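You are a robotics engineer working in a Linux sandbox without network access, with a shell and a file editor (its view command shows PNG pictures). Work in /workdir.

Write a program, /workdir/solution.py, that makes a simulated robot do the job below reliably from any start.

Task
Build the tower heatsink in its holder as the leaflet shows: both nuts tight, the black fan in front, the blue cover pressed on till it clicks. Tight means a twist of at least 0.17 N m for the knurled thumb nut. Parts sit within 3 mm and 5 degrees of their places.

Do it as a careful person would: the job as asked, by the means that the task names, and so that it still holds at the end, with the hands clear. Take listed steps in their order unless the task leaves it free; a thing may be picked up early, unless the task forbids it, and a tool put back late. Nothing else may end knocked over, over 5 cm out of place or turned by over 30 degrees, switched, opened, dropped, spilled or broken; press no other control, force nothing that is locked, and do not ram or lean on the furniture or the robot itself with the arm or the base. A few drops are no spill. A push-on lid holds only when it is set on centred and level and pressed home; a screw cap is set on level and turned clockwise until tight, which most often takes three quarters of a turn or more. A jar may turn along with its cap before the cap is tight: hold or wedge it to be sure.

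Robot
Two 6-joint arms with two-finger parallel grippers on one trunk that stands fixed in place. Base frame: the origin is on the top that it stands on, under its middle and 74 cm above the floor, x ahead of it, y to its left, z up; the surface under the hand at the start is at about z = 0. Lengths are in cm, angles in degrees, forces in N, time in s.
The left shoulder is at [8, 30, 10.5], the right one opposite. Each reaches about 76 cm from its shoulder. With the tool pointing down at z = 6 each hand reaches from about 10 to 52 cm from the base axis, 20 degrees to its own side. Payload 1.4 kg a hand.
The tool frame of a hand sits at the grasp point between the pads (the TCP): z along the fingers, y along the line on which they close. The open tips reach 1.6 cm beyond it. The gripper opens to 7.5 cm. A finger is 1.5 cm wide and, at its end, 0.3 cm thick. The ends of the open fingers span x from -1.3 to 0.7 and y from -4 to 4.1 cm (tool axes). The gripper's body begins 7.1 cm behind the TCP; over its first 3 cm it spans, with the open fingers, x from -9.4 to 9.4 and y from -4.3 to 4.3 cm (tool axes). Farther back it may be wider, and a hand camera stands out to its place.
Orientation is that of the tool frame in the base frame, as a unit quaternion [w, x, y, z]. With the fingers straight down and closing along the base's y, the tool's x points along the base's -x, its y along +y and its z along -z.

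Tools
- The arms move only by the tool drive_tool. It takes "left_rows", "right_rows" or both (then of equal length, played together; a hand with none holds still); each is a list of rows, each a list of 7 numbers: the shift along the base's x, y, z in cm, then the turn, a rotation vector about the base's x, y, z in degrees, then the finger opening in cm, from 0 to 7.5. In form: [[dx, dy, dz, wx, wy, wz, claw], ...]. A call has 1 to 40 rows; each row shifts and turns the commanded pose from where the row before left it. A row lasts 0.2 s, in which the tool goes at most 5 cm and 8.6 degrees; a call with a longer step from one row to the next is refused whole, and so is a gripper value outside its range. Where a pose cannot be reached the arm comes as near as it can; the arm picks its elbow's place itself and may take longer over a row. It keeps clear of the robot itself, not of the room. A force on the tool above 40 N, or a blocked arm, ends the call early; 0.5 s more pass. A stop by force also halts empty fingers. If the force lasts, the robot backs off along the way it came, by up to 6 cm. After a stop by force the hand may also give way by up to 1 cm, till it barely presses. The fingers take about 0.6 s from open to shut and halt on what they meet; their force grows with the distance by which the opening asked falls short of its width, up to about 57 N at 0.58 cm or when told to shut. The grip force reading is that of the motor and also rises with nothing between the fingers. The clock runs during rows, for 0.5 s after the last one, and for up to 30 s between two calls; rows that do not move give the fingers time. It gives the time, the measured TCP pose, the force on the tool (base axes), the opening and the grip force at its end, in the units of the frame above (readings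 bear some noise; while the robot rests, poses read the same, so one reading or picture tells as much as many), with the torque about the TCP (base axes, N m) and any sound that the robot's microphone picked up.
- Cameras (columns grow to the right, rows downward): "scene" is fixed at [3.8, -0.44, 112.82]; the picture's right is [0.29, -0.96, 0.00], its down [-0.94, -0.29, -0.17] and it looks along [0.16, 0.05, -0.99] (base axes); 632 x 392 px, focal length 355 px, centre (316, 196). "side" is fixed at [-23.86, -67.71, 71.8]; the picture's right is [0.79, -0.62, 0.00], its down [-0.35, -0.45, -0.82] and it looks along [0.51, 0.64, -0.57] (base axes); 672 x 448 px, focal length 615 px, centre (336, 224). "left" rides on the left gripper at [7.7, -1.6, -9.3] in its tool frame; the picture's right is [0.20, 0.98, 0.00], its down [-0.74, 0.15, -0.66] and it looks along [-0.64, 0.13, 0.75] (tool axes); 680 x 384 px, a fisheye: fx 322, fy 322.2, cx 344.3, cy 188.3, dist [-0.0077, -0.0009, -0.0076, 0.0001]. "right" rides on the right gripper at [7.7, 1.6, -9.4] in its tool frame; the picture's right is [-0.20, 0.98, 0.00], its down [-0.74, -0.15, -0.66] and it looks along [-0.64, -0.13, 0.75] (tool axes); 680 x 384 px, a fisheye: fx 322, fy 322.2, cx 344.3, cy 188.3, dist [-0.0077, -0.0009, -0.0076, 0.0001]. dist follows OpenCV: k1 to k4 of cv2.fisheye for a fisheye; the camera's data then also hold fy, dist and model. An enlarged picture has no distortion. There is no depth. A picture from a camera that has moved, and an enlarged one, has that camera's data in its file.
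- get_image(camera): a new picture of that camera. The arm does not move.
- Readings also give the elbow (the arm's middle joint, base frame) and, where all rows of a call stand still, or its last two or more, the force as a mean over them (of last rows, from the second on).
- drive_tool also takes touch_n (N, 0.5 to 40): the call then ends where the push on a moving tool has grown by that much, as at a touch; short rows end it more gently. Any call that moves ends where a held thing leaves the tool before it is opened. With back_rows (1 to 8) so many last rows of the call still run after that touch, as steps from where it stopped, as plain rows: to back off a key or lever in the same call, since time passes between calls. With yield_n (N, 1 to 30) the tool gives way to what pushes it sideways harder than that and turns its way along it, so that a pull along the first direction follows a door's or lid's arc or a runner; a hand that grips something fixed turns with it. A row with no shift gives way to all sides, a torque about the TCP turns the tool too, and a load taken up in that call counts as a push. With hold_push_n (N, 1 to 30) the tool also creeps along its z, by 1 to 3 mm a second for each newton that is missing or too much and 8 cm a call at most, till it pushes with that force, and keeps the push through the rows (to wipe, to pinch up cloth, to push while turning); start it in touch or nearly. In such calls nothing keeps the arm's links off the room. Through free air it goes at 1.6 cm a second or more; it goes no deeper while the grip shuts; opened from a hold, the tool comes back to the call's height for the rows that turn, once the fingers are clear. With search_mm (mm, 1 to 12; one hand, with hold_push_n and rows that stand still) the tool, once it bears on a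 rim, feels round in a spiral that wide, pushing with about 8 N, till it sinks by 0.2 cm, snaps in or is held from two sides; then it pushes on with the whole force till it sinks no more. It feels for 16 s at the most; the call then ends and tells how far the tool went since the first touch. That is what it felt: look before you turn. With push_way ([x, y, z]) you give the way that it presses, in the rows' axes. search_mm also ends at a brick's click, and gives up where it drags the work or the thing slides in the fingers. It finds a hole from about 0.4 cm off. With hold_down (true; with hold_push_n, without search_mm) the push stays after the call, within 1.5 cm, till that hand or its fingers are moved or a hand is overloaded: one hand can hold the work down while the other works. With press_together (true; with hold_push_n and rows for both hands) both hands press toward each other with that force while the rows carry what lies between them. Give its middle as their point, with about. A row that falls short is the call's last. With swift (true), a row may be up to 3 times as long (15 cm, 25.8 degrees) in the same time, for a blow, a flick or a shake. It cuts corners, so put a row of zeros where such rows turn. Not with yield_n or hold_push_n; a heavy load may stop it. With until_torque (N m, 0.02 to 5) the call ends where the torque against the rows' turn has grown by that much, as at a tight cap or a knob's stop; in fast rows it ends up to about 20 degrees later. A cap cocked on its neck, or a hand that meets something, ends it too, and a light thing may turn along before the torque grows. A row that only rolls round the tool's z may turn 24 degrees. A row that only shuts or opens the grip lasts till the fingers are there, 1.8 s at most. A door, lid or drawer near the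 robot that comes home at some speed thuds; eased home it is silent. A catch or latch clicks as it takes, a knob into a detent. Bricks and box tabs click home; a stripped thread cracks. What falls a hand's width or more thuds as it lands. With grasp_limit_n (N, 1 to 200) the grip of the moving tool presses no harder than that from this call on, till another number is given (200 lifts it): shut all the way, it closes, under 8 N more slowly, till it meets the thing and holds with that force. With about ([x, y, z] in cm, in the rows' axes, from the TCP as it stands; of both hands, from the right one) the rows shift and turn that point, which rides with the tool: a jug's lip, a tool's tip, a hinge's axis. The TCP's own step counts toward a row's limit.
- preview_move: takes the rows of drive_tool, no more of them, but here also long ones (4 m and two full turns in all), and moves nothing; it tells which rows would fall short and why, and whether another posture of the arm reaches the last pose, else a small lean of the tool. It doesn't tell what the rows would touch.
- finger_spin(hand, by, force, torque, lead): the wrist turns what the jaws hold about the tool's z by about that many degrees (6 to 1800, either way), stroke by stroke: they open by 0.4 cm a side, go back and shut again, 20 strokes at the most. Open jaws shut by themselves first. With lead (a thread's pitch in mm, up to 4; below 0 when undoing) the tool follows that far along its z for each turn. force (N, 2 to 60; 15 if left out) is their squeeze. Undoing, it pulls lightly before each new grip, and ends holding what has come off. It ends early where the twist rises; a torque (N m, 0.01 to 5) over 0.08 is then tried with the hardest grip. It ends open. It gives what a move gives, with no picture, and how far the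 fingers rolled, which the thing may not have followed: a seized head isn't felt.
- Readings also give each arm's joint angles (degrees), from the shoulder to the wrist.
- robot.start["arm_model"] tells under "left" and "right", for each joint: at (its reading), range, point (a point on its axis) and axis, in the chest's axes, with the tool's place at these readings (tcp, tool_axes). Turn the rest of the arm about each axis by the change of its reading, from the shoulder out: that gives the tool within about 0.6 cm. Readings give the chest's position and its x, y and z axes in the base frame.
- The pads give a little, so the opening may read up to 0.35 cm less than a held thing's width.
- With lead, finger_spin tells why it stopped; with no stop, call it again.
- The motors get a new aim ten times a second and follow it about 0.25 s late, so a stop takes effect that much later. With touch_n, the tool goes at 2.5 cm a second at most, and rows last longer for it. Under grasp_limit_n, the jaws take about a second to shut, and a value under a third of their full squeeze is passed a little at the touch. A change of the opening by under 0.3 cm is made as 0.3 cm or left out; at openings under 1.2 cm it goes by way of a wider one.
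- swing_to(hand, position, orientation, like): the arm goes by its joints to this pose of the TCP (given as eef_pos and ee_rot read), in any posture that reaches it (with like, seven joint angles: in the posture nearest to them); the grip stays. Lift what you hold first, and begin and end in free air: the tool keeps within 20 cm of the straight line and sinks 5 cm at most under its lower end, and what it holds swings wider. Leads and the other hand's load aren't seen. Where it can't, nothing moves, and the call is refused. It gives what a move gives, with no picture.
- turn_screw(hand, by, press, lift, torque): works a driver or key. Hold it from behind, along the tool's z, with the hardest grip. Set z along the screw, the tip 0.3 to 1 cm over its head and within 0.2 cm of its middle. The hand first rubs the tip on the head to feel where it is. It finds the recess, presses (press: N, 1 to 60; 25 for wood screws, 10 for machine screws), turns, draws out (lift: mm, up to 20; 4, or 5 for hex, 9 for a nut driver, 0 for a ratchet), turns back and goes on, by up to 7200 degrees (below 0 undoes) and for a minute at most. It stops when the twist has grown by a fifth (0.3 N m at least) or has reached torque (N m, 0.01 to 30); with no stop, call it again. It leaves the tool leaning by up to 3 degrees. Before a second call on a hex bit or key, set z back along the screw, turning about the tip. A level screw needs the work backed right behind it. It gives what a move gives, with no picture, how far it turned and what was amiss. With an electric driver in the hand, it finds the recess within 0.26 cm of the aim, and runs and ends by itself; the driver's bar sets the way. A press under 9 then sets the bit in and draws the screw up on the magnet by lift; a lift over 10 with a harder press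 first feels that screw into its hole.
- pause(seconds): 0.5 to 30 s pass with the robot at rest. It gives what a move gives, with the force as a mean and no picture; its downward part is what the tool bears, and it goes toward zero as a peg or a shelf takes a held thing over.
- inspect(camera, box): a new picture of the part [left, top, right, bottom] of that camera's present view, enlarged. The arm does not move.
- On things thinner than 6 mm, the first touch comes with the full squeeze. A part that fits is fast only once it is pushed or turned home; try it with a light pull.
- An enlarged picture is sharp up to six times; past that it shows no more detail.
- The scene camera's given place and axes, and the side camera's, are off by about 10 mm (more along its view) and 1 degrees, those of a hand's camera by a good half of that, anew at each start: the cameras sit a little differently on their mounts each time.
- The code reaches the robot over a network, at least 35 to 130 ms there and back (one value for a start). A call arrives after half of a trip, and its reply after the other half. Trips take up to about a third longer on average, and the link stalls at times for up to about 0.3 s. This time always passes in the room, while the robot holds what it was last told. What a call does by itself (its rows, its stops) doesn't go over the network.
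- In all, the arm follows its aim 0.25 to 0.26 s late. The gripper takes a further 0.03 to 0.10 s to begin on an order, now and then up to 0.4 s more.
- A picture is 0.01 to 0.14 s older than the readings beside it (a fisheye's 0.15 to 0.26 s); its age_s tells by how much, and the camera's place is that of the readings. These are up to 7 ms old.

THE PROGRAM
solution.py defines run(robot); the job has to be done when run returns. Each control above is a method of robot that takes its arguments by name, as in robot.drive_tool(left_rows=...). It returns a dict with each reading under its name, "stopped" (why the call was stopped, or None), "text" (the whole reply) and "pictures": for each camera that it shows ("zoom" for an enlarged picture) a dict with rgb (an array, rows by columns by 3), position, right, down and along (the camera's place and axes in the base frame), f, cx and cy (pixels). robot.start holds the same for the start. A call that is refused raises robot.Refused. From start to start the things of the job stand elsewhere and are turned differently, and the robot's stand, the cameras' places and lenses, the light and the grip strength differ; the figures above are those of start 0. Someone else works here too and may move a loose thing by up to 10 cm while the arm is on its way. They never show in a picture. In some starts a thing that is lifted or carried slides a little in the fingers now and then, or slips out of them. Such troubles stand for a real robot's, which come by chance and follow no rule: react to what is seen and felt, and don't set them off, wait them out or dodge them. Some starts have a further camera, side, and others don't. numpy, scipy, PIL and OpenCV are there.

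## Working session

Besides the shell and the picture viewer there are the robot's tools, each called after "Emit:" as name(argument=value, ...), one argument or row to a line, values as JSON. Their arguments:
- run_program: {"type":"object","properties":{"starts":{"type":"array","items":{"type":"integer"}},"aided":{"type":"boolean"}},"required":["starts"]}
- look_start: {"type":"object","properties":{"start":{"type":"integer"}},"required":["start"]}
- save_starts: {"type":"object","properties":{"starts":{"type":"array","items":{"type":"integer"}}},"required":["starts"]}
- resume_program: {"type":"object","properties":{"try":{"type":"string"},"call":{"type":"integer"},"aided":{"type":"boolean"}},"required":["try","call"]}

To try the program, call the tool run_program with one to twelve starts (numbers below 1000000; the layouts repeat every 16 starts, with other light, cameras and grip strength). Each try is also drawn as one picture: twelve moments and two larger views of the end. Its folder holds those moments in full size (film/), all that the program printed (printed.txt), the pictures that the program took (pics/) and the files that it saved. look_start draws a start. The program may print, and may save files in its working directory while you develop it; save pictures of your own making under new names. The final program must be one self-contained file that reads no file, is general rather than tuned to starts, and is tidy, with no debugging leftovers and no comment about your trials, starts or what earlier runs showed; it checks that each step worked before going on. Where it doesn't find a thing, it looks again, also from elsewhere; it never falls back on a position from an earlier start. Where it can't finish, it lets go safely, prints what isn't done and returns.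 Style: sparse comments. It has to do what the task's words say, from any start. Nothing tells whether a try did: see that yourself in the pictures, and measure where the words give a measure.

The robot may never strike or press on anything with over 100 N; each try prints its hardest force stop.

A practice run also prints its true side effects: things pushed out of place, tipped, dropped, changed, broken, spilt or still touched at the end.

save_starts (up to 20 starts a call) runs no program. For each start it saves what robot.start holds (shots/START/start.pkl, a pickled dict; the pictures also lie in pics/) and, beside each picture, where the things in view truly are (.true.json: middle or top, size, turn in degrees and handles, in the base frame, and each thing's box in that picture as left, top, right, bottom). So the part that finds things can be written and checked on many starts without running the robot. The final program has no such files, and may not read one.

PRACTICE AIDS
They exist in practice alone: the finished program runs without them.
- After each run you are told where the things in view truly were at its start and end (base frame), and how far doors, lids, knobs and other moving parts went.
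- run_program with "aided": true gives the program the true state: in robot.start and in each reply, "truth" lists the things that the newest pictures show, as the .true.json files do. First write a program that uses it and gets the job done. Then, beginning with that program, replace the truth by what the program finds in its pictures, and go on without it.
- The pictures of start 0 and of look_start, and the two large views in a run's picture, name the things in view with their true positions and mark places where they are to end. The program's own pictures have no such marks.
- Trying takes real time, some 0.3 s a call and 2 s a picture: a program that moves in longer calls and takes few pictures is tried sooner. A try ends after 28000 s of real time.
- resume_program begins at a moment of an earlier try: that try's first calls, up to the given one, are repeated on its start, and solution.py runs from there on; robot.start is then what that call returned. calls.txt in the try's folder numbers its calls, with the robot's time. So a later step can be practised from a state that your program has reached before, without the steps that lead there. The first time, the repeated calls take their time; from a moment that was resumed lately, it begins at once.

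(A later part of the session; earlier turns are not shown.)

```bash
cd /workdir; cat src/d_fit.py src/g_find.py
```

```text
# ---------------------------------------------------------------- fitting shapes to pictures

ON_TABLE = spread((3, 3, 0, 0, 0, 20))


class Body:
    """A shape or a camera at a pose; doubt is that pose's covariance, or None where it is taken as known."""

    def __init__(self, shape, T, doubt=None):
        self.shape = shape
        self.expect(T, doubt)

    def expect(self, T, doubt=None):
        self.T, self.prior, self.doubt, self.rest = T.copy(), T.copy(), doubt, doubt

    def corners(self):
        return carry(self.T, self.shape.frame)

    def gaps(self, centres, radii):
        """How far rows of balls keep from the body."""
        distance = self.shape.distance(carry(inv(self.T), centres).reshape(-1, 3), np.tile(radii + 3, len(centres)))
        return distance.reshape(len(centres), -1) - radii


class View:
    def __init__(self, picture, camera=None):
        self.picture = picture
        self.rgb = picture["rgb"]
        self.size = np.array(self.rgb.shape[1::-1])
        self.told = np.eye(4)
        axes = np.array([picture["right"], picture["down"], picture["along"]]).T
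        self.told[:3, :3] = Rotation.from_matrix(axes).as_matrix()
        self.told[:3, 3] = picture["position"]
        self.camera = camera or Body(None, self.told)
        self.f = np.array([picture["f"], picture.get("fy", picture["f"])])
        self.centre = np.array([picture["cx"], picture["cy"]])
        self.dist = picture["dist"] if picture.get("model") == "fisheye" else None
        self.screens = []
        self.tensors, self.paints = {}, {}

    def lens(self, Q):
        if self.dist is None:
            return Q[..., :2] / np.maximum(Q[..., 2:], 1e-3) * self.f + self.centre
        r = norm(Q[..., :2]) + 1e-9
        angle = np.arctan2(r, Q[..., 2])
        bent = angle * np.polyval([*self.dist[::-1], 1], np.minimum(angle, 1.25) ** 2)
        return Q[..., :2] * (bent / r)[..., None] * self.f + self.centre

    def project(self, P):
        return self.lens(carry(inv(self.camera.T), P))

    def pixels(self, point):
        """Pixels per cm at a point."""
        return self.f[0] / norm(point - self.camera.T[:3, 3])

    def inside(self, u, margin=3):
        ok = ((u > margin) & (u < self.size - margin)).all(-1)
        return ok if self.dist is None else ok & (norm(u - self.centre) < 1.03 * self.f[0])

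    def sample(self, image, u):
        grid = np.clip(u - 0.5, -9, 9999).astype(np.float32).reshape(len(u), -1, 2)
        out = cv2.remap(image, grid, None, cv2.INTER_LINEAR, borderMode=cv2.BORDER_CONSTANT)
        return out.reshape(u.shape[:-1] + image.shape[2:])

    def tensor(self, blur):
        if blur not in self.tensors:
            image = cv2.GaussianBlur(self.rgb.astype(np.float32), (0, 0), blur)
            gx, gy = (cv2.Scharr(image, -1, *order, scale=np.hypot(blur, 0.8) / 13) for order in ((1, 0), (0, 1)))
            self.tensors[blur] = np.dstack([(gx * gx).sum(2), (gx * gy).sum(2), (gy * gy).sum(2)])
        return self.tensors[blur]

    def contrast(self, u, normal, blur):
        """Height of the colour step across the given normals."""
        J = self.sample(self.tensor(blur), u)
        nx, ny = normal[..., 0], normal[..., 1]
        along = J[..., 0] * nx * nx + 2 * J[..., 1] * nx * ny + J[..., 2] * ny * ny
        return np.sqrt(np.maximum(along - 3 * (J[..., 0] + J[..., 2] - along), 0))


class Trace:
    """The lines of a body that one view shows."""

    def __init__(self, view, body, others=()):
        self.view, self.body = view, body
        eye = view.camera.T[:3, 3]
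        P, tangent, weight = body.shape.edges(carry(inv(body.T), eye))
        world = carry(body.T, P)
        keep = np.flatnonzero((weight > 0) & view.inside(view.project(world)))
        screens = [(b.shape, b.T, -0.012) for b in {body, *others}]
        screens += [(shape, view.camera.T @ T, 0.08) for shape, T in view.screens]
        for shape, T, grow in screens:
            if len(keep):
                keep = keep[~shape.hides(carry(inv(T), eye), carry(inv(T), world[keep]), grow)]
        self.index, self.P, self.tangent, self.weight = keep, P[keep], tangent[keep], weight[keep]
        self.place()

    def place(self):
        self.world = carry(self.body.T, self.P)
        self.u = self.view.project(self.world)
        step = self.view.project(carry(self.body.T, self.P + 0.01 * self.tangent)) - self.u
        self.normal = unit(step[:, ::-1] * [1, -1])

    def search(self, reach):
        """Finds the picture's edges within reach pixels of each point."""
        blur = 0.8 if reach < 7 else 1.5 if reach < 16 else 2.5
        offsets = np.linspace(-reach - 1, reach + 1, 2 * min(int(2 * reach) + 2, 24) + 1)
        c = self.view.contrast(self.u[:, None] + offsets[:, None] * self.normal[:, None], self.normal[:, None], blur)
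        left, mid, right = c[:, :-2], c[:, 1:-1], c[:, 2:]
        peak = (mid > left) & (mid >= right) & (mid > 6)
        shift = 0.5 * (left - right) / np.minimum(left - 2 * mid + right, -1e-6)
        self.found = offsets[1:-1] + np.clip(shift, -1, 1) * (offsets[1] - offsets[0])
        self.strength = peak * mid ** 2 / (mid ** 2 + 20 ** 2)
        self.step = peak * mid
        self.u0, self.normal0 = self.u, self.normal

    def match(self, width):
        """Each point's signed distance from its best edge, and how much it counts."""
        miss = self.found - ((self.u - self.u0) * self.normal0).sum(1)[:, None]
        near = 1 / (1 + (miss / width) ** 2) ** 2
        best = np.arange(len(miss)), (near * self.strength * np.sqrt(self.step)).argmax(1)
        return miss[best], (near * self.strength)[best]

    def slopes(self):
        """Pixels across each line per cm that its point moves."""
        moved = self.view.project(self.world[:, None] + 0.01 * np.eye(3)) - self.u[:, None]
        return (moved * self.normal0[:, None]).sum(2) / 0.01


def fit(views, bodies, reach=0.4, others=()):
    """Moves doubtful bodies and cameras till the lines lie on the pictures' edges; rest is the doubt that is left."""
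    movers = [b for b in dict.fromkeys([*bodies, *(v.camera for v in views)]) if b.doubt is not None]
    slots, n = {b: slice(6 * k, 6 * k + 6) for k, b in enumerate(movers)}, 6 * len(movers)
    stiff = np.zeros((n, n))
    for b in movers:
        stiff[slots[b], slots[b]] = np.linalg.inv(b.doubt)
    for shrink in (1, 0.6, 0.35, 0.2, 0.1, 0):
        traces = [Trace(v, b, [*bodies, *others]) for v in views for b in bodies if v.camera in slots or b in slots]
        traces = [t for t in traces if len(t.P) >= 8]
        for t in traces:
            t.reach = max(reach * shrink * t.view.pixels(t.world.mean(0)), 2.5)
            t.search(t.reach)
        for share in (0.8, 0.6, 0.45, 0.4):
            H, g = stiff.copy(), stiff @ np.concatenate([gap(b.prior, b.T) for b in movers])
            for t in traces:
                miss, weight = t.match(t.reach * share)
                slopes, J = t.slopes(), np.zeros((len(miss), n))
                for b, sign in ((t.body, 1), (t.view.camera, -1)):
                    if b in slots:
                        J[:, slots[b]] = sign * np.c_[slopes, np.radians(np.cross(t.world - b.T[:3, 3], slopes))]
                weight = weight * t.weight / t.reach ** 2
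                H += (J.T * weight) @ J
                g += J.T @ (weight * miss)
            step = np.linalg.solve(H, g)
            for b in movers:
                b.T = nudge(b.T, step[slots[b]])
            for t in traces:
                t.place()
    rest = np.linalg.inv(H)
    for b in movers:
        b.rest = rest[slots[b], slots[b]]


def agreement(views, body, others=()):
    """The share of a body's visible lines that lie on edges."""
    traces = [t for t in (Trace(v, body, others) for v in views) if len(t.P) >= 8]
    for t in traces:
        t.search(3)
    return sum(t.weight @ t.match(1.5)[1] for t in traces) / (sum(t.weight.sum() for t in traces) + 5)


def fit_widely(views, body, mover, others=(), reach=0.3):
    """Like fit, for one body or camera that may lie too far off its prior; returns the agreement."""
    tries = np.random.default_rng(0).multivariate_normal(np.zeros(6), mover.doubt, 2000)
    poses, scores = nudge(mover.prior, tries), 0.0
    mover.T = mover.prior.copy()
    for t in (Trace(v, body, others) for v in views):
        if len(t.P) >= 8:
            some = slice(None, None, len(t.P) // 100 + 1)
            moved = carry(poses, t.P[some]) if mover is body else carry(mover.T @ inv(poses), t.world[some])
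            blur = int(np.clip(0.1 * t.view.pixels(t.world.mean(0)), 2, 5))
            c = t.view.contrast(t.view.project(moved), t.normal[some], blur)
            scores = scores + (c ** 2 / (c ** 2 + 20 ** 2)) @ t.weight[some]
    results = []
    for T in [mover.prior, *poses[np.argsort(-np.atleast_1d(scores))[:4]]]:
        mover.T = T.copy()
        fit(views, [body], reach, others)
        off = gap(mover.T, mover.prior)
        share = agreement(views, body, others)
        results.append((share - 0.002 * off @ np.linalg.solve(mover.doubt, off), share, mover.T, mover.rest))
    _, share, mover.T, mover.rest = max(results, key=lambda r: r[0])
    return share

# ---------------------------------------------------------------- finding things

# Colours as (log red/green, log blue/green).
HUES = dict(grey=(-0.03, 0), yellow=(0, -0.5), brown=(0.24, -0.35), copper=(0.5, -0.45), blue=(-0.5, 0.6))


class Kind:
    """How a thing looks: its shape, its colour, points that show this colour, and the turn after which it repeats."""

    def __init__(self, shape, colour, patch, period, count=1, least=0.5):
        self.shape, self.colour, self.period, self.count, self.least = SHAPES[shape], colour, period, count, least
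        self.patch = patch = patch.reshape(-1, 3)
        self.yaws = np.arange(0, period, 8) if period > 0 else np.arange(period, 1 - period, 3)
        low, high = self.shape.low - [0.5, 0.5, 0], self.shape.high + [0.5, 0.5, 0]
        ring = lattice((low[0], high[0]), (low[1], high[1]), (0, patch[:, 2].max()), 7)
        ring = ring[((ring == low) | (ring == high))[:, :2].any(1)]
        self.ring = ring[self.shape.distance(ring, 9) < 1.5]


FAN_BODY = lattice((-1.5, 0.4), (-3.5, 3.5), (0.5, 7.5), 4)
KINDS = {
    "holder": Kind("holder", "yellow", lattice((-5.5, 7), (-6.5, 6.5), PLATE, 7), -12),
    "leaflet": Kind("leaflet", "white", lattice(0, (-20, 20), (1, 18), 8) @ [X, Y, (0.5, 0, 1)], -6, least=0.35),
    "carton": Kind("carton", "gold", lattice((-16, 16), (-8, 8), 9, 7), -3, 2, least=0.15),
    "rack": Kind("rack", "black", lattice((-5.6, 5.6), (-4.7, 4.7), RACK_PLATE, 7), -12, least=0.42),
    "cover": Kind("cover", "blue", lattice((-2, 2), (-3.2, 3.2), 1.4), 180),
    "base": Kind("base", "copper", lattice((-2.3, 2.3), (-1.4, 1.4), 1.0), 180),
    "nut": Kind("nut", "gold", lattice((-0.6, 0.6), (-0.6, 0.6), NUT_H, 4), 1, 2),
    "pack": Kind("pack", "grey", lattice((-2.2, 2.2), (-3.6, 3.6), PACK_H, 6), 180, 4),
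    "bar": Kind("bar", "grey", lattice((-4.8, 4.8), (-1, 1), 0.9, 6), 180),
    "black fan": Kind("fan", "black", FAN_BODY, 360, least=0.42),
    "white fan": Kind("fan", "white", FAN_BODY, 360),
    "pipe": Kind("pipe", "copper", lattice(0, 0, (4.5, 11), 12)[:, None] + [LEG_Y * Y, -LEG_Y * Y], -3, 0),
}


def chroma(rgb):
    logs = np.log(cv2.GaussianBlur(rgb.astype(np.float32), (0, 0), 1) + 10)
    return logs[..., ::2] - logs[..., 1:2]


def table_hue(view):
    values = view.sample(chroma(view.rgb), view.project(lattice((10, 45), (-35, 35), 0, 60)))
    counts, a, b = np.histogram2d(*values.T, 30, [(-2, 1), (-2, 1)])
    i, j = np.unravel_index(counts.argmax(), counts.shape)
    return np.median(values[norm(values - (a[i], b[j])) < 0.25], 0)


def paint(view, colour, table):
    """For each pixel, whether it has the colour."""
    if not view.paints:
        nearest = norm(chroma(view.rgb)[:, :, None] - np.float32([table, *HUES.values()])).argmin(2)
        maps = {name: nearest == k for k, name in enumerate(("table", *HUES))}
        green = view.rgb[..., 1]
        level = np.median(green[maps["table"]]) if maps["table"].mean() > 0.03 else 130
        maps["black"] = (maps["grey"] | (green < 0.22 * level)) & (green < 0.55 * level)
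        maps["white"] = maps["grey"] & (green > 0.6 * level)
        maps["copper"] |= maps["brown"]
        maps["gold"] = maps["yellow"] | maps["copper"]
        view.paints = {name: (m & view.rgb.any(2)).astype(np.float32) for name, m in maps.items()}
    return view.paints[colour]


def from_above(views, low, high, grain=0.11):
    """Joins views from one camera into one that looks straight down on a part of the table."""
    eye = views[0].camera.T[:3, 3]
    x, y = np.meshgrid(*(np.arange(b - grain / 2, a, -grain) for a, b in zip(low, high)), indexing="ij")
    rgb, best = np.zeros(x.shape + (3,), np.float32), np.zeros(x.shape)
    for view in views:
        u = view.project(np.dstack([x, y, 0 * x]))
        inside, colours = view.inside(u, 1), view.sample(view.rgb, u).astype(np.float32)
        shared = inside & (best > 0)
        if shared.sum() > 500:
            colours *= np.median((rgb[shared] + 1) / (colours[shared] + 1), 0)
        merit = inside * (np.minimum(u, view.size - u).min(-1) + 1) * view.f[0] ** 4
        rgb[merit > best] = colours[merit > best]
        best = np.maximum(best, merit)
    cy, cx = (np.array(high) - eye[:2]) / grain
    return View(dict(rgb=np.clip(rgb, 0, 255).astype(np.uint8), position=eye, right=-Y, down=-X, along=-Z,
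                     f=eye[2] / grain, cx=cx, cy=cy))


def showing(view, P, others):
    """Which of these points the view shows."""
    eye, seen = view.camera.T[:3, 3], view.inside(view.project(P))
    for shape, T in [(b.shape, b.T) for b in others] + [(s, view.camera.T @ T) for s, T in view.screens]:
        seen &= ~shape.hides(carry(inv(T), eye), carry(inv(T), P))
    return seen


def likeness(view, kind, T, shifts, table, blur=1, others=()):
    """How well colour and edges match a thing at pose T, for each shift."""
    body, colours = Body(kind.shape, T), paint(view, kind.colour, table)
    trace = Trace(view, body, others)
    patch, ring = carry(T, kind.patch), carry(T, kind.ring)
    eye = carry(inv(T), view.camera.T[:3, 3])
    ring = ring[showing(view, ring, others) & ~kind.shape.hides(eye, eye + 1.5 * (kind.ring - eye), 0.15)]
    patch = patch[showing(view, patch, others)]
    if min(len(trace.P), len(patch), len(ring)) < 6:
        return np.zeros(len(shifts)), np.zeros(len(shifts))
    inner, outer = (view.sample(colours, view.project(P + shifts[:, None])).mean(1) for P in (patch, ring))
    some = slice(None, None, len(trace.P) // 120 + 1)
    c = view.contrast(view.project(trace.world[some] + shifts[:, None]), trace.normal[some], blur)
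    return inner - outer, (c ** 2 / (c ** 2 + 20 ** 2)) @ trace.weight[some] / trace.weight[some].sum()


def disc(radius, step):
    span = np.arange(-(radius // step), radius // step + 1) * step
    return np.array([(a, b, 0) for a in span for b in span if a * a + b * b <= radius ** 2])


def hunt(view, kind, T, radius, table, yaws=None, others=()):
    """Bodies that stand within radius of T and match the picture, with their scores; the best first."""
    pixels = view.pixels(T[:3, 3])
    step = max(2.5 / pixels, radius / 11)
    shifts, blur = disc(radius, step), int(np.clip(0.5 * step * pixels, 1, 6))
    yaws = kind.yaws if yaws is None else np.array(yaws)
    scores = np.array([sum(likeness(view, kind, T @ flat(0, 0, 0, yaw), shifts, table, blur, others)) for yaw in yaws])
    found, best = [], scores.max()
    while len(found) < 4 and scores.max() > max(0.5, best - 0.25):
        k, i = np.unravel_index(scores.argmax(), scores.shape)
        scores[np.ix_(abs(wrap(yaws - yaws[k], max(kind.period, 180))) < 20, norm(shifts - shifts[i]) < 1 + step)] = 0
        found.append(Body(kind.shape, pose(shifts[i]) @ T @ flat(0, 0, 0, yaws[k]), ON_TABLE))
    doubt, view.camera.doubt = view.camera.doubt, None
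    for body in found:
        fit([view], [body], 1.5 * step + 0.15, others)
        colour = likeness(view, kind, body.T, np.zeros((1, 3)), table, 1, others)[0][0]
        body.score = np.sqrt(max(colour, 0) * agreement([view], body, others))
    view.camera.doubt = doubt
    return sorted(found, key=lambda b: -b.score)


def search(view, kind, low, high, table, known=(), count=1):
    """The best matches of a kind between two corners of the table, apart from the things already known."""
    middle, size = kind.patch.mean(0), np.sort(np.ptp(kind.patch, axis=0))[1:]
    x, y = np.meshgrid(*(np.arange(a, b, 0.3) for a, b in zip(low, high)), indexing="ij")
    P = np.dstack([x, y, 0 * x + middle[2]])
    colours = view.sample(paint(view, kind.colour, table), view.project(P))
    eye = view.camera.T[:3, 3]
    for body in known:
        rays = eye + 1.3 * (P[colours > 0] - eye)
        colours[colours > 0] *= ~body.shape.hides(carry(inv(body.T), eye), carry(inv(body.T), rays), 0.3)
    core, rim = (cv2.GaussianBlur(colours, (0, 0), k * np.sqrt(size.prod())) for k in (0.85, 2.5))
    heat, found = core - rim, []
    for _ in range(count + 9):
        at = np.unravel_index(heat.argmax(), heat.shape)
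        if heat[at] < 0.1 or sum(b.score > kind.least + 0.15 for b in found) >= count:
            break
        heat[np.hypot(x - x[at], y - y[at]) < 0.35 * size.max() + 1.2] = 0
        T = flat(x[at] - middle[0] * (kind.period < 0), y[at])
        found += hunt(view, kind, T, 0.35 * size.max() + 1.2, table, others=known)[:1]
        found.sort(key=lambda b: -b.score)
        found = [b for k, b in enumerate(found) if not any(overlap(b, c) for c in [*found[:k], *known])]
    return [b for b in found[:count] if b.score > kind.least]


def overlap(a, b):
    return any((p.shape.distance(carry(inv(p.T) @ q.T, 0.8 * q.shape.skin + [0, 0, 0.05]), 1) < 0).any()
               for p, q in ((a, b), (b, a)))
```

```bash
cd /workdir; cat src/h_bench.py src/i_hands.py
```

```text
# ---------------------------------------------------------------- the bench and what stands on it

PARKED = np.r_[-90.0, FOLDED, 90, 0]
BENCH = (3, -70), (74, 58)
FIXTURES = ("holder", "leaflet", "carton", "rack")
SEEN_FROM_AFAR = spread((0.6, 0.6, 0, 0, 0, 2))


def make_robot_stand():
    s = Shape(2.0)
    s.rod((0, 0, 0), (0, 0, 3.3), 5.3)
    s.rod((0, 0, 3), (0, 0, 8), 3.8)
    s.rod((0, 0, 5), (-16, 0, 58), 2.6)
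    for side in SIDES:
        s.box((2.3, 9.5), (side * 20, side * 40), (0, 1.2))
        s.rod((6, side * 30, 0), (6, side * 30, 14), 5.5)
    return s.done()


class Bench:
    """Knows where things are, and finds them again."""

    def __init__(self, robot):
        self.robot = robot
        self.top = Body(make_block((-60, 90), (-90, 90), (-9, -0.5)), np.eye(4))
        self.things, self.built, self.walls = [], [], [self.top]
        self.stand = Body(make_robot_stand(), np.eye(4))
        self.arms = self.left, self.right = [Arm(robot, side, self.obstacles) for side in ("left", "right")]
        self.left.other, self.right.other = self.right, self.left
        self.scene_fix, self.table = np.eye(4), None

    def obstacles(self):
        return [*self.things, *self.built, *self.walls, self.stand]

    def named(self, name):
        return [b for b in self.things if b.name == name]

    def add(self, name, body, doubt=SEEN_FROM_AFAR):
        body.name = name
        body.expect(body.T, doubt)
        self.things.append(body)
        return body

    def park(self, arm):
        """Tells whether the arm had to move."""
        out = norm(arm.q - PARKED) > 10
        if out:
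            arm.swing(PARKED)
        return out

    def overview(self, low=BENCH[0], high=BENCH[1]):
        wide = View(self.robot.get_image(camera="scene")["pictures"]["scene"])
        views = [wide]
        spans = [np.linspace(a, b, 2 * int((b - a) / 45 + 1) + 1)[1::2] for a, b in zip(low, high)]
        for x, y in itertools.product(*spans):
            middle = carry(inv(self.scene_fix), (x, y, 0))
            half = np.minimum(wide.pixels(middle) * 26 * wide.size / wide.size[1], wide.size / 2)
            u = np.clip(wide.project(middle), half, wide.size - half)
            box = [int(v) for v in (*(u - half), *(u + half))]
            views.append(View(self.robot.inspect(camera="scene", box=box)["pictures"]["zoom"]))
        view = from_above(views, np.subtract(low, 6), np.add(high, 6))
        view.camera.expect(self.scene_fix @ view.told)
        return view

    def survey(self):
        for arm in self.arms:
            arm.line(tool_at(arm.T[:3, 3] + [-1, 0, 8], yaw_of(arm.T @ tool_at((0, 0, 0))), 22), 2)
            folded = np.r_[arm.q[0], PARKED[1:]]
            if arm.follow(np.vstack([arm.between(arm.aim, folded, 3.8), arm.between(folded, PARKED, 3.8)])):
                raise Trouble(f"the {arm.side} arm can't get out of the view")
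        view = self.overview()
        self.table = table_hue(view)
        for name, kind in KINDS.items():
            for body in search(view, kind, *BENCH, self.table, self.things, kind.count) if kind.count else ():
                self.add(name, body, ON_TABLE)
        if not (self.named("holder") and self.named("rack")):
            raise Trouble("the holder or the rack isn't in sight")
        view.camera.expect(view.told, spread((0.3, 0.3, 2, 0.7, 0.7, 0.1)))
        fit([view], self.things, 0.5)
        self.scene_fix = view.camera.T @ inv(view.told)
        for body in self.things:
            body.expect(body.T, SEEN_FROM_AFAR)
        (self.holder,) = self.named("holder")
        self.holder.expect(self.holder.T)
        self.things.remove(self.holder)
        self.built.append(self.holder)
        back = flat(self.holder.T[0, 3], 0)
        self.walls += [Body(make_block(x, (-90, 90), z), back) for x, z in (((34.5, 60), (0, 90)), ((19, 60), (39, 90)))]
        for rack in self.named("rack"):
            for x in (-RACK_PITCH, 0, RACK_PITCH):
                self.add("pipe", Body(SHAPES["pipe"], rack.T @ pose((x, 0, RACK_PLATE))))

    def viewpoints(self, arm, target, distance, yaws, pitches, lowest=15):
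        """Tool poses from which the arm's camera looks at a point, with their postures and how free these are."""
        bearing = np.degrees(np.arctan2(*(target - arm.chain.points[0])[1::-1]))
        T = np.array([tool_at(target, bearing + yaw, pitch) for yaw in yaws for pitch in pitches])
        T = T @ pose(-arm.mount[:3, 3] - distance * arm.mount[:3, 2])
        T[:, 2, 3] = np.maximum(T[:, 2, 3], lowest)
        q, room = arm.solve(T)
        free = np.minimum(arm.clearance(q), room / 2)
        return T[free > 2.5], q[free > 2.5]

    def calibrate(self, arm):
        """Teaches an arm its errors from views of the holder that differ as much as they can."""
        mounted, good, target = arm.fit_mount(), 0, carry(self.holder.T, (0, 0, 1))
        q = np.vstack([self.viewpoints(arm, target, far, range(-60, 61, 15), range(-15, 40, 10))[1] for far in (22, 30)])
        apart = np.full(len(q), np.inf)
        for k in range(min(len(q), 10)):
            goal = q[apart.argmax() if k else norm(q - q.mean(0)).argmin()]
            apart = np.minimum(apart, norm(q - goal))
            arm.swing(goal)
            mounted = mounted or arm.fit_mount()
            good += mounted and self.fix(arm, arm.look()) > 0.3
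            if good == 5:
                return
        if good < 3:
            raise Trouble(f"the {arm.side} camera doesn't make out the holder")

    def fix(self, arm, views):
        """Places a hand's camera by the holder and what is built in it; returns the agreement."""
        camera = views[0].camera
        A = lever(self.holder.T[:3, 3] - camera.T[:3, 3])[:3]
        blur = np.sqrt(np.trace(A @ camera.doubt @ A.T))
        if blur > 0.45:
            found = hunt(views[0], KINDS["holder"], self.holder.T, 2 * blur + 1, self.table)
            if not found:
                snap('nofix', views, self.built)
                return 0.0
            camera.T = self.holder.T @ inv(found[0].T) @ camera.T
            fit(views, self.built, 1.0, self.things)
        fit(views, self.built, 0.3, self.things)
        share = agreement(views, self.holder, self.built + self.things)
        note('fix', arm.side, blur, share, gap(camera.T, camera.prior))
        snap('fix', views, self.built)
        if share > 0.3:
            arm.learn(camera)
            self.stand.T = pose([*self.right.errors[9:11], 0])
        return share

    def find(self, name):
        """Looks for one more thing of a kind: from above, then all over the bench with the hands' cameras."""
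        kind, known = KINDS[name], self.things + self.built
        found = search(self.overview(), kind, *BENCH, self.table, known)
        if not found and any([self.park(arm) for arm in self.arms]):
            found = search(self.overview(), kind, *BENCH, self.table, known)
        for arm, rows in ((self.left, (5, 25)), (self.right, (-15, -35))):
            for point in [np.array([x, y, 0]) for y in rows for x in (14, 32, 50)]:
                if found:
                    break
                q = self.viewpoints(arm, point, 30, range(-45, 46, 15), range(-20, 21, 10))[1]
                if len(q):
                    self.park(arm.other)
                    arm.swing(q[norm(q - q.mean(0)).argmin()])
                    found = search(arm.look()[0], kind, point[:2] - 15, point[:2] + 15, self.table, known)
        note('find', name, *[(b.score, b.T[:2, 3]) for b in found])
        if not found:
            raise Lost(f"the {name} is nowhere to be seen")
        return found[0]

    def find_again(self, body):
        self.things.remove(body)
        T = self.find(body.name).T
        self.add(body.name, body).expect(T, SEEN_FROM_AFAR)

    def around(self, body, reach=22):
        return [b for b in self.things + self.built if b is not body and norm(b.T[:3, 3] - body.T[:3, 3]) < reach]

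    def study(self, arm, body):
        """Measures a loose thing from where the hand stands; tells whether it is there."""
        views, kind, others = arm.look(), KINDS[body.name], self.around(body)
        for radius, yaws in ((1.6, (-8, 0, 8)[kind.period == 1:]), (11, None))[:1 + bool(kind.count)]:
            found = hunt(views[0], kind, body.T, radius, self.table, yaws, others)
            found = [b for b in found if b.score > 0.5 and not any(overlap(b, c) for c in others if kind.count)]
            note('study', body.name, radius, *[x for b in found for x in (b.score, gap(b.T, body.T))])
            if found:
                break
        else:
            snap('lost', views, [body], others)
            return False
        T = found[0].T
        if kind.period == 1:
            T[:3, :3] = body.T[:3, :3]
        if norm(gap(T, body.T) * [1, 1, 1, 0, 0, 0.2]) > 2:
            body.expect(T, ON_TABLE)
        body.T = T
        fit(views, [body], 0.3, others)
        arm.learn(views[0].camera)
        body.expect(arm.T @ arm.mount @ inv(views[0].camera.T) @ body.T, body.doubt)
        snap('study', views, [body], others)
        body.expect(flat(*body.T[:2, 3], body.prior[2, 3], yaw_of(body.T)), SEEN_FROM_AFAR)
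        return True

# ---------------------------------------------------------------- taking and setting down

FIRM, SLID = (0.12, 0.07, 0.12, 0.6, 0.8, 0.7), (0.3, 0.12, 0.3, 2, 5, 2)
# How far a part may move in its place.
PLAY = {"base": (0.04, 0.04, 0.01, 0.1, 0.1, 0.6), "pipe": (0.03, 0.03, 0.02, 0.5, 0.8, 0.4),
        "bar": (0.06, 0.06, 0.02, 0.3, 0.2, 0.8), "nut": (0.06, 0.06, 0.05, 1, 1, 1),
        "pack": (0.08, 0.08, 0.04, 0.3, 0.3, 0.7), "black fan": (0.1, 0.1, 0.05, 0.5, 0.5, 1),
        "white fan": (0.1, 0.1, 0.05, 0.5, 0.5, 1), "cover": (0.1, 0.1, 0.1, 1, 1, 1)}


class Grasp:
    """Where the finger tips go in a part's frame, how wide the part is there, and how the fingers come to it."""

    def __init__(self, tips, yaw, pitch, width, opening, come, merit=0.0):
        T = tool_at((0, 0, 0), yaw, pitch)
        corners = carry(T, [(FINGER[0, k], 0, TIP) for k in (1, 2)])
        self.T = pose(tips - np.r_[corners[:, :2].mean(0), corners[:, 2].min()]) @ T
        self.before = pose(come) @ self.T
        self.width, self.opening, self.merit, self.span = width, opening, merit, (0, 0)


def leaning(tips, yaw, pitches, width, opening, come, merit=0.0):
    """Grasps that differ in pitch; the first is the best."""
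    return [Grasp(tips, yaw, pitch, width, opening, come, merit - 0.005 * abs(pitch - pitches[0])) for pitch in pitches]


def any_lean(tips, yaw, width, opening, height, merit=0.0):
    return leaning(tips, yaw, (20, *range(-20, 20, 5), *range(25, 51, 5)), width, opening, height * Z, merit)


def shifted(tips, way, *details):
    """Grasps at the middle of two faces, and less good ones to both sides of it."""
    return [g for k in (0, -1, 1) for g in any_lean(np.add(tips, k * way), *details, -0.3 * abs(k))]


CARRYING = {
    "base": shifted((0, 0, 0.2), 1.5 * X, 0, 3.58, 5.4, 2.5) + any_lean((0, 0, 0.5), 90, 5.2, 5.9, 3.4, -0.2),
    "bar": shifted((0, 0, 0.2), 3 * X, 0, 2.8, 4.6, 2.6) + any_lean((0, 0, 0.95), 90, 4.4, 6, 2, -0.3),
    "nut": any_lean((0, 0, 0.2), 0, 2 * NUT_R, 3.8, 2.2),
    "pack": shifted((0, 0, 0.3), 2 * Y, 90, 5.2, 7, 2.7),
    "cover": shifted((0, 0, 0.2), 1.8 * Y, 90, 4.8, 6.6, 2.3),
}
CARRYING["black fan"] = CARRYING["white fan"] = [
    g for yaw in (90, -90) for g in shifted((-0.6, 0, 5.6), 1.8 * Y, yaw, 2.51, 4.4, 3.5)]
LIFT = {name: 5 if name == "pipe" else 3.5 for name in PLAY}


def turns_of(body):
    period = KINDS[body.name].period
    return [flat(0, 0, 0, yaw) for yaw in np.arange(0, 360, 20 if period == 1 else period if period > 0 else 360)]


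class Hands(Bench):
    def freedom(self, arm, body, places, grasps):
        """For each place of a body and each grasp: above 0 where the arm can come to it and lift it."""
        T, before = (np.reshape([[place @ getattr(g, key) for g in grasps] for place in places], (-1, 4, 4))
                     for key in ("T", "before"))
        q, room = arm.solve(T)
        free, openings = np.minimum(room - ROOM, 12) / 12, np.tile([g.opening for g in grasps], len(places))
        for opening, poses in itertools.product(set(openings), (T, before, raised(T, LIFT[body.name]))):
            ok = (free > 0) & (openings == opening)
            if ok.any():
                q[ok], room = arm.solve(poses[ok], q[ok])
                clear = arm.clearance(q[ok], opening, [body, self.top], other=False)
                free[ok] = np.min([free[ok], (room - ROOM) / 12, clear - 0.25], 0)
        free = free.reshape(len(places), -1)
        return np.where(free > 0, np.maximum(free + [g.merit for g in grasps], 0.01), 0)

    def options(self, arm, body, grasps):
        """Ways to take a body where it stands, as (freedom, arm, grasp, pose of the body); the best first."""
        places = [body.T @ turn for turn in turns_of(body)]
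        free = self.freedom(arm, body, places, grasps)
        return sorted(((free[i, k], arm, grasps[k], places[i]) for i, k in np.argwhere(free)), key=lambda o: -o[0])

    def spots(self, body, away):
        """Free places on the table that lie at least so far away from the holder, the handier ones first."""
        P = lattice((14, 44), (-42, 30), 0.3, 23)
        P = P[norm(P - self.holder.T[:3, 3]) > away]
        size = norm(body.shape.frame[:, :2]).max()
        room = np.min([b.shape.distance(carry(inv(b.T), P), 12) for b in self.obstacles()
                       if b not in (body, self.top)], 0) - size
        order = np.argsort(norm(P - (24, -2, 0)) - 4 * np.minimum(room, 4))
        return P[order][room[order] > 1.2] * [1, 1, 0]

    def relay(self, body, arm, grasps, away=0):
        """Moves a body to where the arm can take it with one of the grasps."""
        ways = [o for a in self.arms for o in self.options(a, body, CARRYING[body.name])[:3]]
        spots = self.spots(body, away)
        for _, carrier, grasp, place in sorted(ways, key=lambda o: -o[0]):
            best = 0, None
            for some in np.array_split(spots[:96], 12):
                places = np.array([flat(*p, yaw) for p in some for yaw in range(0, 360, 30)])
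                free = self.freedom(carrier, body, places, [grasp])[:, 0]
                places, free = places[free > 0], free[free > 0]
                if len(places):
                    turns = turns_of(body)[::3 if body.name == "nut" else 1]
                    then = np.max([self.freedom(arm, body, places @ turn, grasps).max(1) for turn in turns], 0)
                    merit = np.minimum(then, free + 0.2)
                    best = max(best, (merit.max(), places[merit.argmax()]), key=lambda b: b[0])
                if best[0] > 0.6:
                    break
            if best[0] > 0:
                note('relay', body.name, carrier.side, best[0], best[1][:2, 3], yaw_of(best[1]))
                if self.pick(carrier, body, grasp, place):
                    self.set_down(carrier, best[1])
                return
        raise Trouble(f"no hand can take the {body.name}")

    def set_down(self, arm, T):
        arm.go(raised(T, 2.5) @ inv(arm.grip), 0.3)
        self.lower(arm, T, beyond=1.0, within=0.8)
        body = self.let_go(arm)
        self.add(body.name, body).expect(flat(*body.T[:2, 3], 0, yaw_of(body.T)), SEEN_FROM_AFAR)
        self.study(arm, body)

    def fetch(self, body, arm, grasps):
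        for _ in range(6):
            ways = self.options(arm, body, grasps)
            if not ways:
                self.relay(body, arm, grasps)
            elif self.pick(arm, body, *ways[0][2:]):
                return
        raise Trouble(f"the {body.name} can't be taken")

    def back_off(self, arm, T):
        """A pose behind T from which the camera has a wider view of what the hand would hold at T."""
        back = -(T @ arm.mount)[:3, 2]
        poses = np.array([pose(a * back + b * Z) @ T for a, b in ((7, 3), (5, 4), (3, 5), (2, 3), (0, 3), (0, 0))])
        q, room = arm.solve(poses)
        return poses[np.minimum(np.minimum(arm.clearance(q), room - ROOM), 2).argmax()]

    def pick(self, arm, body, grasp, place):
        """Tells whether the body hangs in the fingers."""
        body.expect(place, body.doubt)
        self.park(arm.other)
        arm.jaws(grasp.opening)
        for step in range(4):
            place = body.T
            arm.go(place @ grasp.before if step else self.back_off(arm, place @ grasp.before), 0.2 if step else 1)
            if not self.study(arm, body):
                if step:
                    arm.go(self.back_off(arm, place @ grasp.before), 1)
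                if not (step and self.study(arm, body)):
                    self.find_again(body)
                return False
            if self.freedom(arm, body, [body.T], [grasp]).max() == 0:
                return False
            if step and norm(gap(body.T, place)[:3]) < 0.5:
                break
        if not self.take(arm, body, grasp):
            return False
        self.things.remove(body)
        body.home = body.T
        arm.line(raised(body.T @ grasp.T, LIFT[body.name]), 0.8)
        self.check_grip(arm, arm.look())
        if body.name != "pipe" and norm(gap(arm.grip, inv(grasp.T))[:3]) > 0.6:
            self.set_down(arm, body.home)
        return arm.held is body

    def take(self, arm, body, grasp):
        T = body.T @ grasp.T
        arm.settle(body.T @ grasp.before, 0.15)
        arm.line(T, 0.5, touch_n=12)
        arm.settle(T, 0.2, 2)
        note('grasp miss', gap(T, arm.T))
        arm.jaws(0)
        note('width', arm.opening, grasp.width)
        if not -0.6 < arm.opening - grasp.width < 0.25:
            arm.jaws(grasp.opening)
            arm.line(body.T @ grasp.before)
            return False
        arm.held, arm.grasp, arm.grip = body, grasp, inv(arm.T) @ body.T
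        arm.grip[1, 3] = inv(grasp.T)[1, 3]
        arm.first_grip = arm.grip
        return True

    def check_grip(self, arm, views):
        """Measures how the held body sits in the fingers."""
        body, camera, others = arm.held, views[0].camera, self.around(arm.held)
        tool = camera.T @ inv(arm.mount)
        doubt, camera.doubt = camera.doubt, None
        body.expect(tool @ arm.first_grip, spread(FIRM, tool) * (4 if body.name == "pipe" else 1))
        fit(views, [body], 0.2, others)
        firm, arm.grip = agreement(views, body, others), inv(tool) @ body.T
        body.expect(raised(tool @ arm.first_grip, -0.3), spread(SLID, tool) + spread((0, 0, 0.7, 0, 0, 0)))
        slid = fit_widely(views, body, body, others)
        note('grip', body.name, firm, gap(arm.grip, arm.first_grip), slid, gap(inv(tool) @ body.T, arm.first_grip))
        if slid > max(firm + 0.08, 0.3):
            note('SLID')
            arm.grip = arm.first_grip = inv(tool) @ body.T
        camera.doubt, body.T = doubt, tool @ arm.grip
        snap('grip', views, [body], others)
        for view in views:
            view.screens = [*view.screens[:1], (body.shape, inv(camera.T) @ body.T)]

    def sight(self, arm, focus):
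        views = arm.look()
        arm.zoom(views, focus)
        self.check_grip(arm, views)
        return self.fix(arm, views)

    def bring_watcher(self, arm, target):
        found = [self.viewpoints(arm.other, target, far, range(-45, 46, 15), range(0, 61, 10)) for far in (21, 25)]
        T, q = (np.concatenate(part) for part in zip(*found))
        if not len(q):
            raise Trouble(f"the {arm.other.side} camera finds no place to watch from")
        aim = (T @ arm.other.mount)[:, :3, 2]
        best = norm(aim - unit([0.6, -1, -0.35])).argmin()
        note('watchers', len(q), aim[best])
        arm.other.jaws(OPEN)
        arm.other.swing(q[best])

    def watch(self, arm, focus):
        """Measures with the other hand's camera where the held body is."""
        views, body = arm.other.look(), arm.held
        arm.other.zoom(views, focus)
        camera = views[0].camera
        for view in views:
            view.screens = [*view.screens, (make_fingers(round(arm.opening, 1)), inv(camera.T) @ arm.T)]
        body.expect(arm.load, spread((0.25, 0.25, 0.25, 1, 1, 1)))
        self.things.append(body)
        self.fix(arm.other, views)
        self.things.remove(body)
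        doubt, camera.doubt = camera.doubt, None
        fit_widely(views[1:], body, body, self.built)
        camera.doubt = doubt
        fit(views, [*self.built, body], 0.1, self.things)
        share = agreement(views, body, self.built)
        note('watch', share, gap(body.T, body.prior), np.sqrt(np.diag(body.rest)))
        snap('watch', views, [*self.built, body])
        arm.grip = inv(arm.T) @ body.T
        return share

    def align(self, arm, goal, height, focus, within=0.1):
        """Brings the held body over its goal, by sight; goal gives a pose by the newest measures."""
        for _ in range(3):
            arm.settle(raised(goal(), height) @ inv(arm.grip), within, 3)
            share = self.sight(arm, focus)
            miss = gap(raised(goal(), height), arm.load)
            note('align', share, miss, truly(self, arm.held))
            if max(norm(miss[:2]), norm(miss[3:]) / 8) < within + 0.15:
                break

    def feed(self, arm, goal, mouth, focus):
        """Feels the held body past the rim that it meets at the height mouth over its goal."""
        for _ in range(4):
            self.align(arm, goal, mouth + 0.5, focus)
            T, shift = goal(), np.array([0, 0, mouth - 0.5])
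            arm.alight(raised(T, mouth + 0.2), 0.08)
            for k in range(9):
                arm.line(pose(shift) @ T @ inv(arm.grip), 0.15)
                miss = gap(arm.load, T)
                note('feed', shift, miss - [0, 0, mouth, 0, 0, 0], arm.force)
                if miss[2] < mouth - 0.22:
                    return
                probe = 0.07 * np.sqrt(k) * np.array([np.cos(2.4 * k), np.sin(2.4 * k)])
                shift[:2] = np.clip(shift[:2] + probe - miss[:2], -0.6, 0.6)
            arm.line(raised(T, mouth + 0.5) @ inv(arm.grip), 0.3)
        raise Trouble(f"the {arm.held.name} doesn't go in")

    def lower(self, arm, T, force=8, beyond=0.4, within=0.3):
        """Lowers the held body till it bears on its place."""
        for k in range(5):
            stopped = arm.line(raised(T, -beyond) @ inv(arm.grip), 0.3, touch_n=force + 2 * k)
            miss = gap(arm.load, T)
            note('lower', bool(stopped), miss, arm.force)
            if miss[2] < within:
                return
            arm.line(raised(T, miss[2] + 0.3) @ inv(arm.grip), 0.3)
            self.check_grip(arm, arm.look())
            arm.settle(raised(T, gap(arm.load, T)[2]) @ inv(arm.grip), 0.07, 2)
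        raise Trouble(f"the {arm.held.name} sticks on its way down")

    def let_go(self, arm):
        body, grasp = arm.held, arm.grasp
        body.expect(arm.load)
        arm.held = None
        arm.jaws(grasp.opening)
        arm.line(body.T @ grasp.before @ inv(grasp.T) @ inv(body.T) @ arm.T, 0.8)
        return body

    def seated(self, arm, body, T):
        """Looks whether a part that was let go in the holder is in its place; else it is left as it was seen."""
        views = arm.look()
        body.expect(T, spread((0.2, 0.2, 0.3, 2, 2, 2)))
        arm.zoom(views, body.corners())
        fit(views, [*self.built, body], 0.3, self.things)
        share, miss = agreement(views, body, self.built), gap(body.T, T)
        note('seated', body.name, share, miss, truly(self, body))
        snap('seated', views, [*self.built, body])
        if share > 0.3 and norm(miss[:2]) < 0.33 and abs(miss[2]) < 0.25 and norm(miss[3:]) < 5:
            return True
        views[0].camera.doubt = None
        body.expect(raised(T, 0.5), spread((0.4, 0.4, 0.8, 4, 4, 4)))
        body.score = fit_widely(views, body, body, self.built)
        note('unseated', body.name, body.score, gap(body.T, T), truly(self, body))
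        snap('unseated', views, [*self.built, body])
        return False
```

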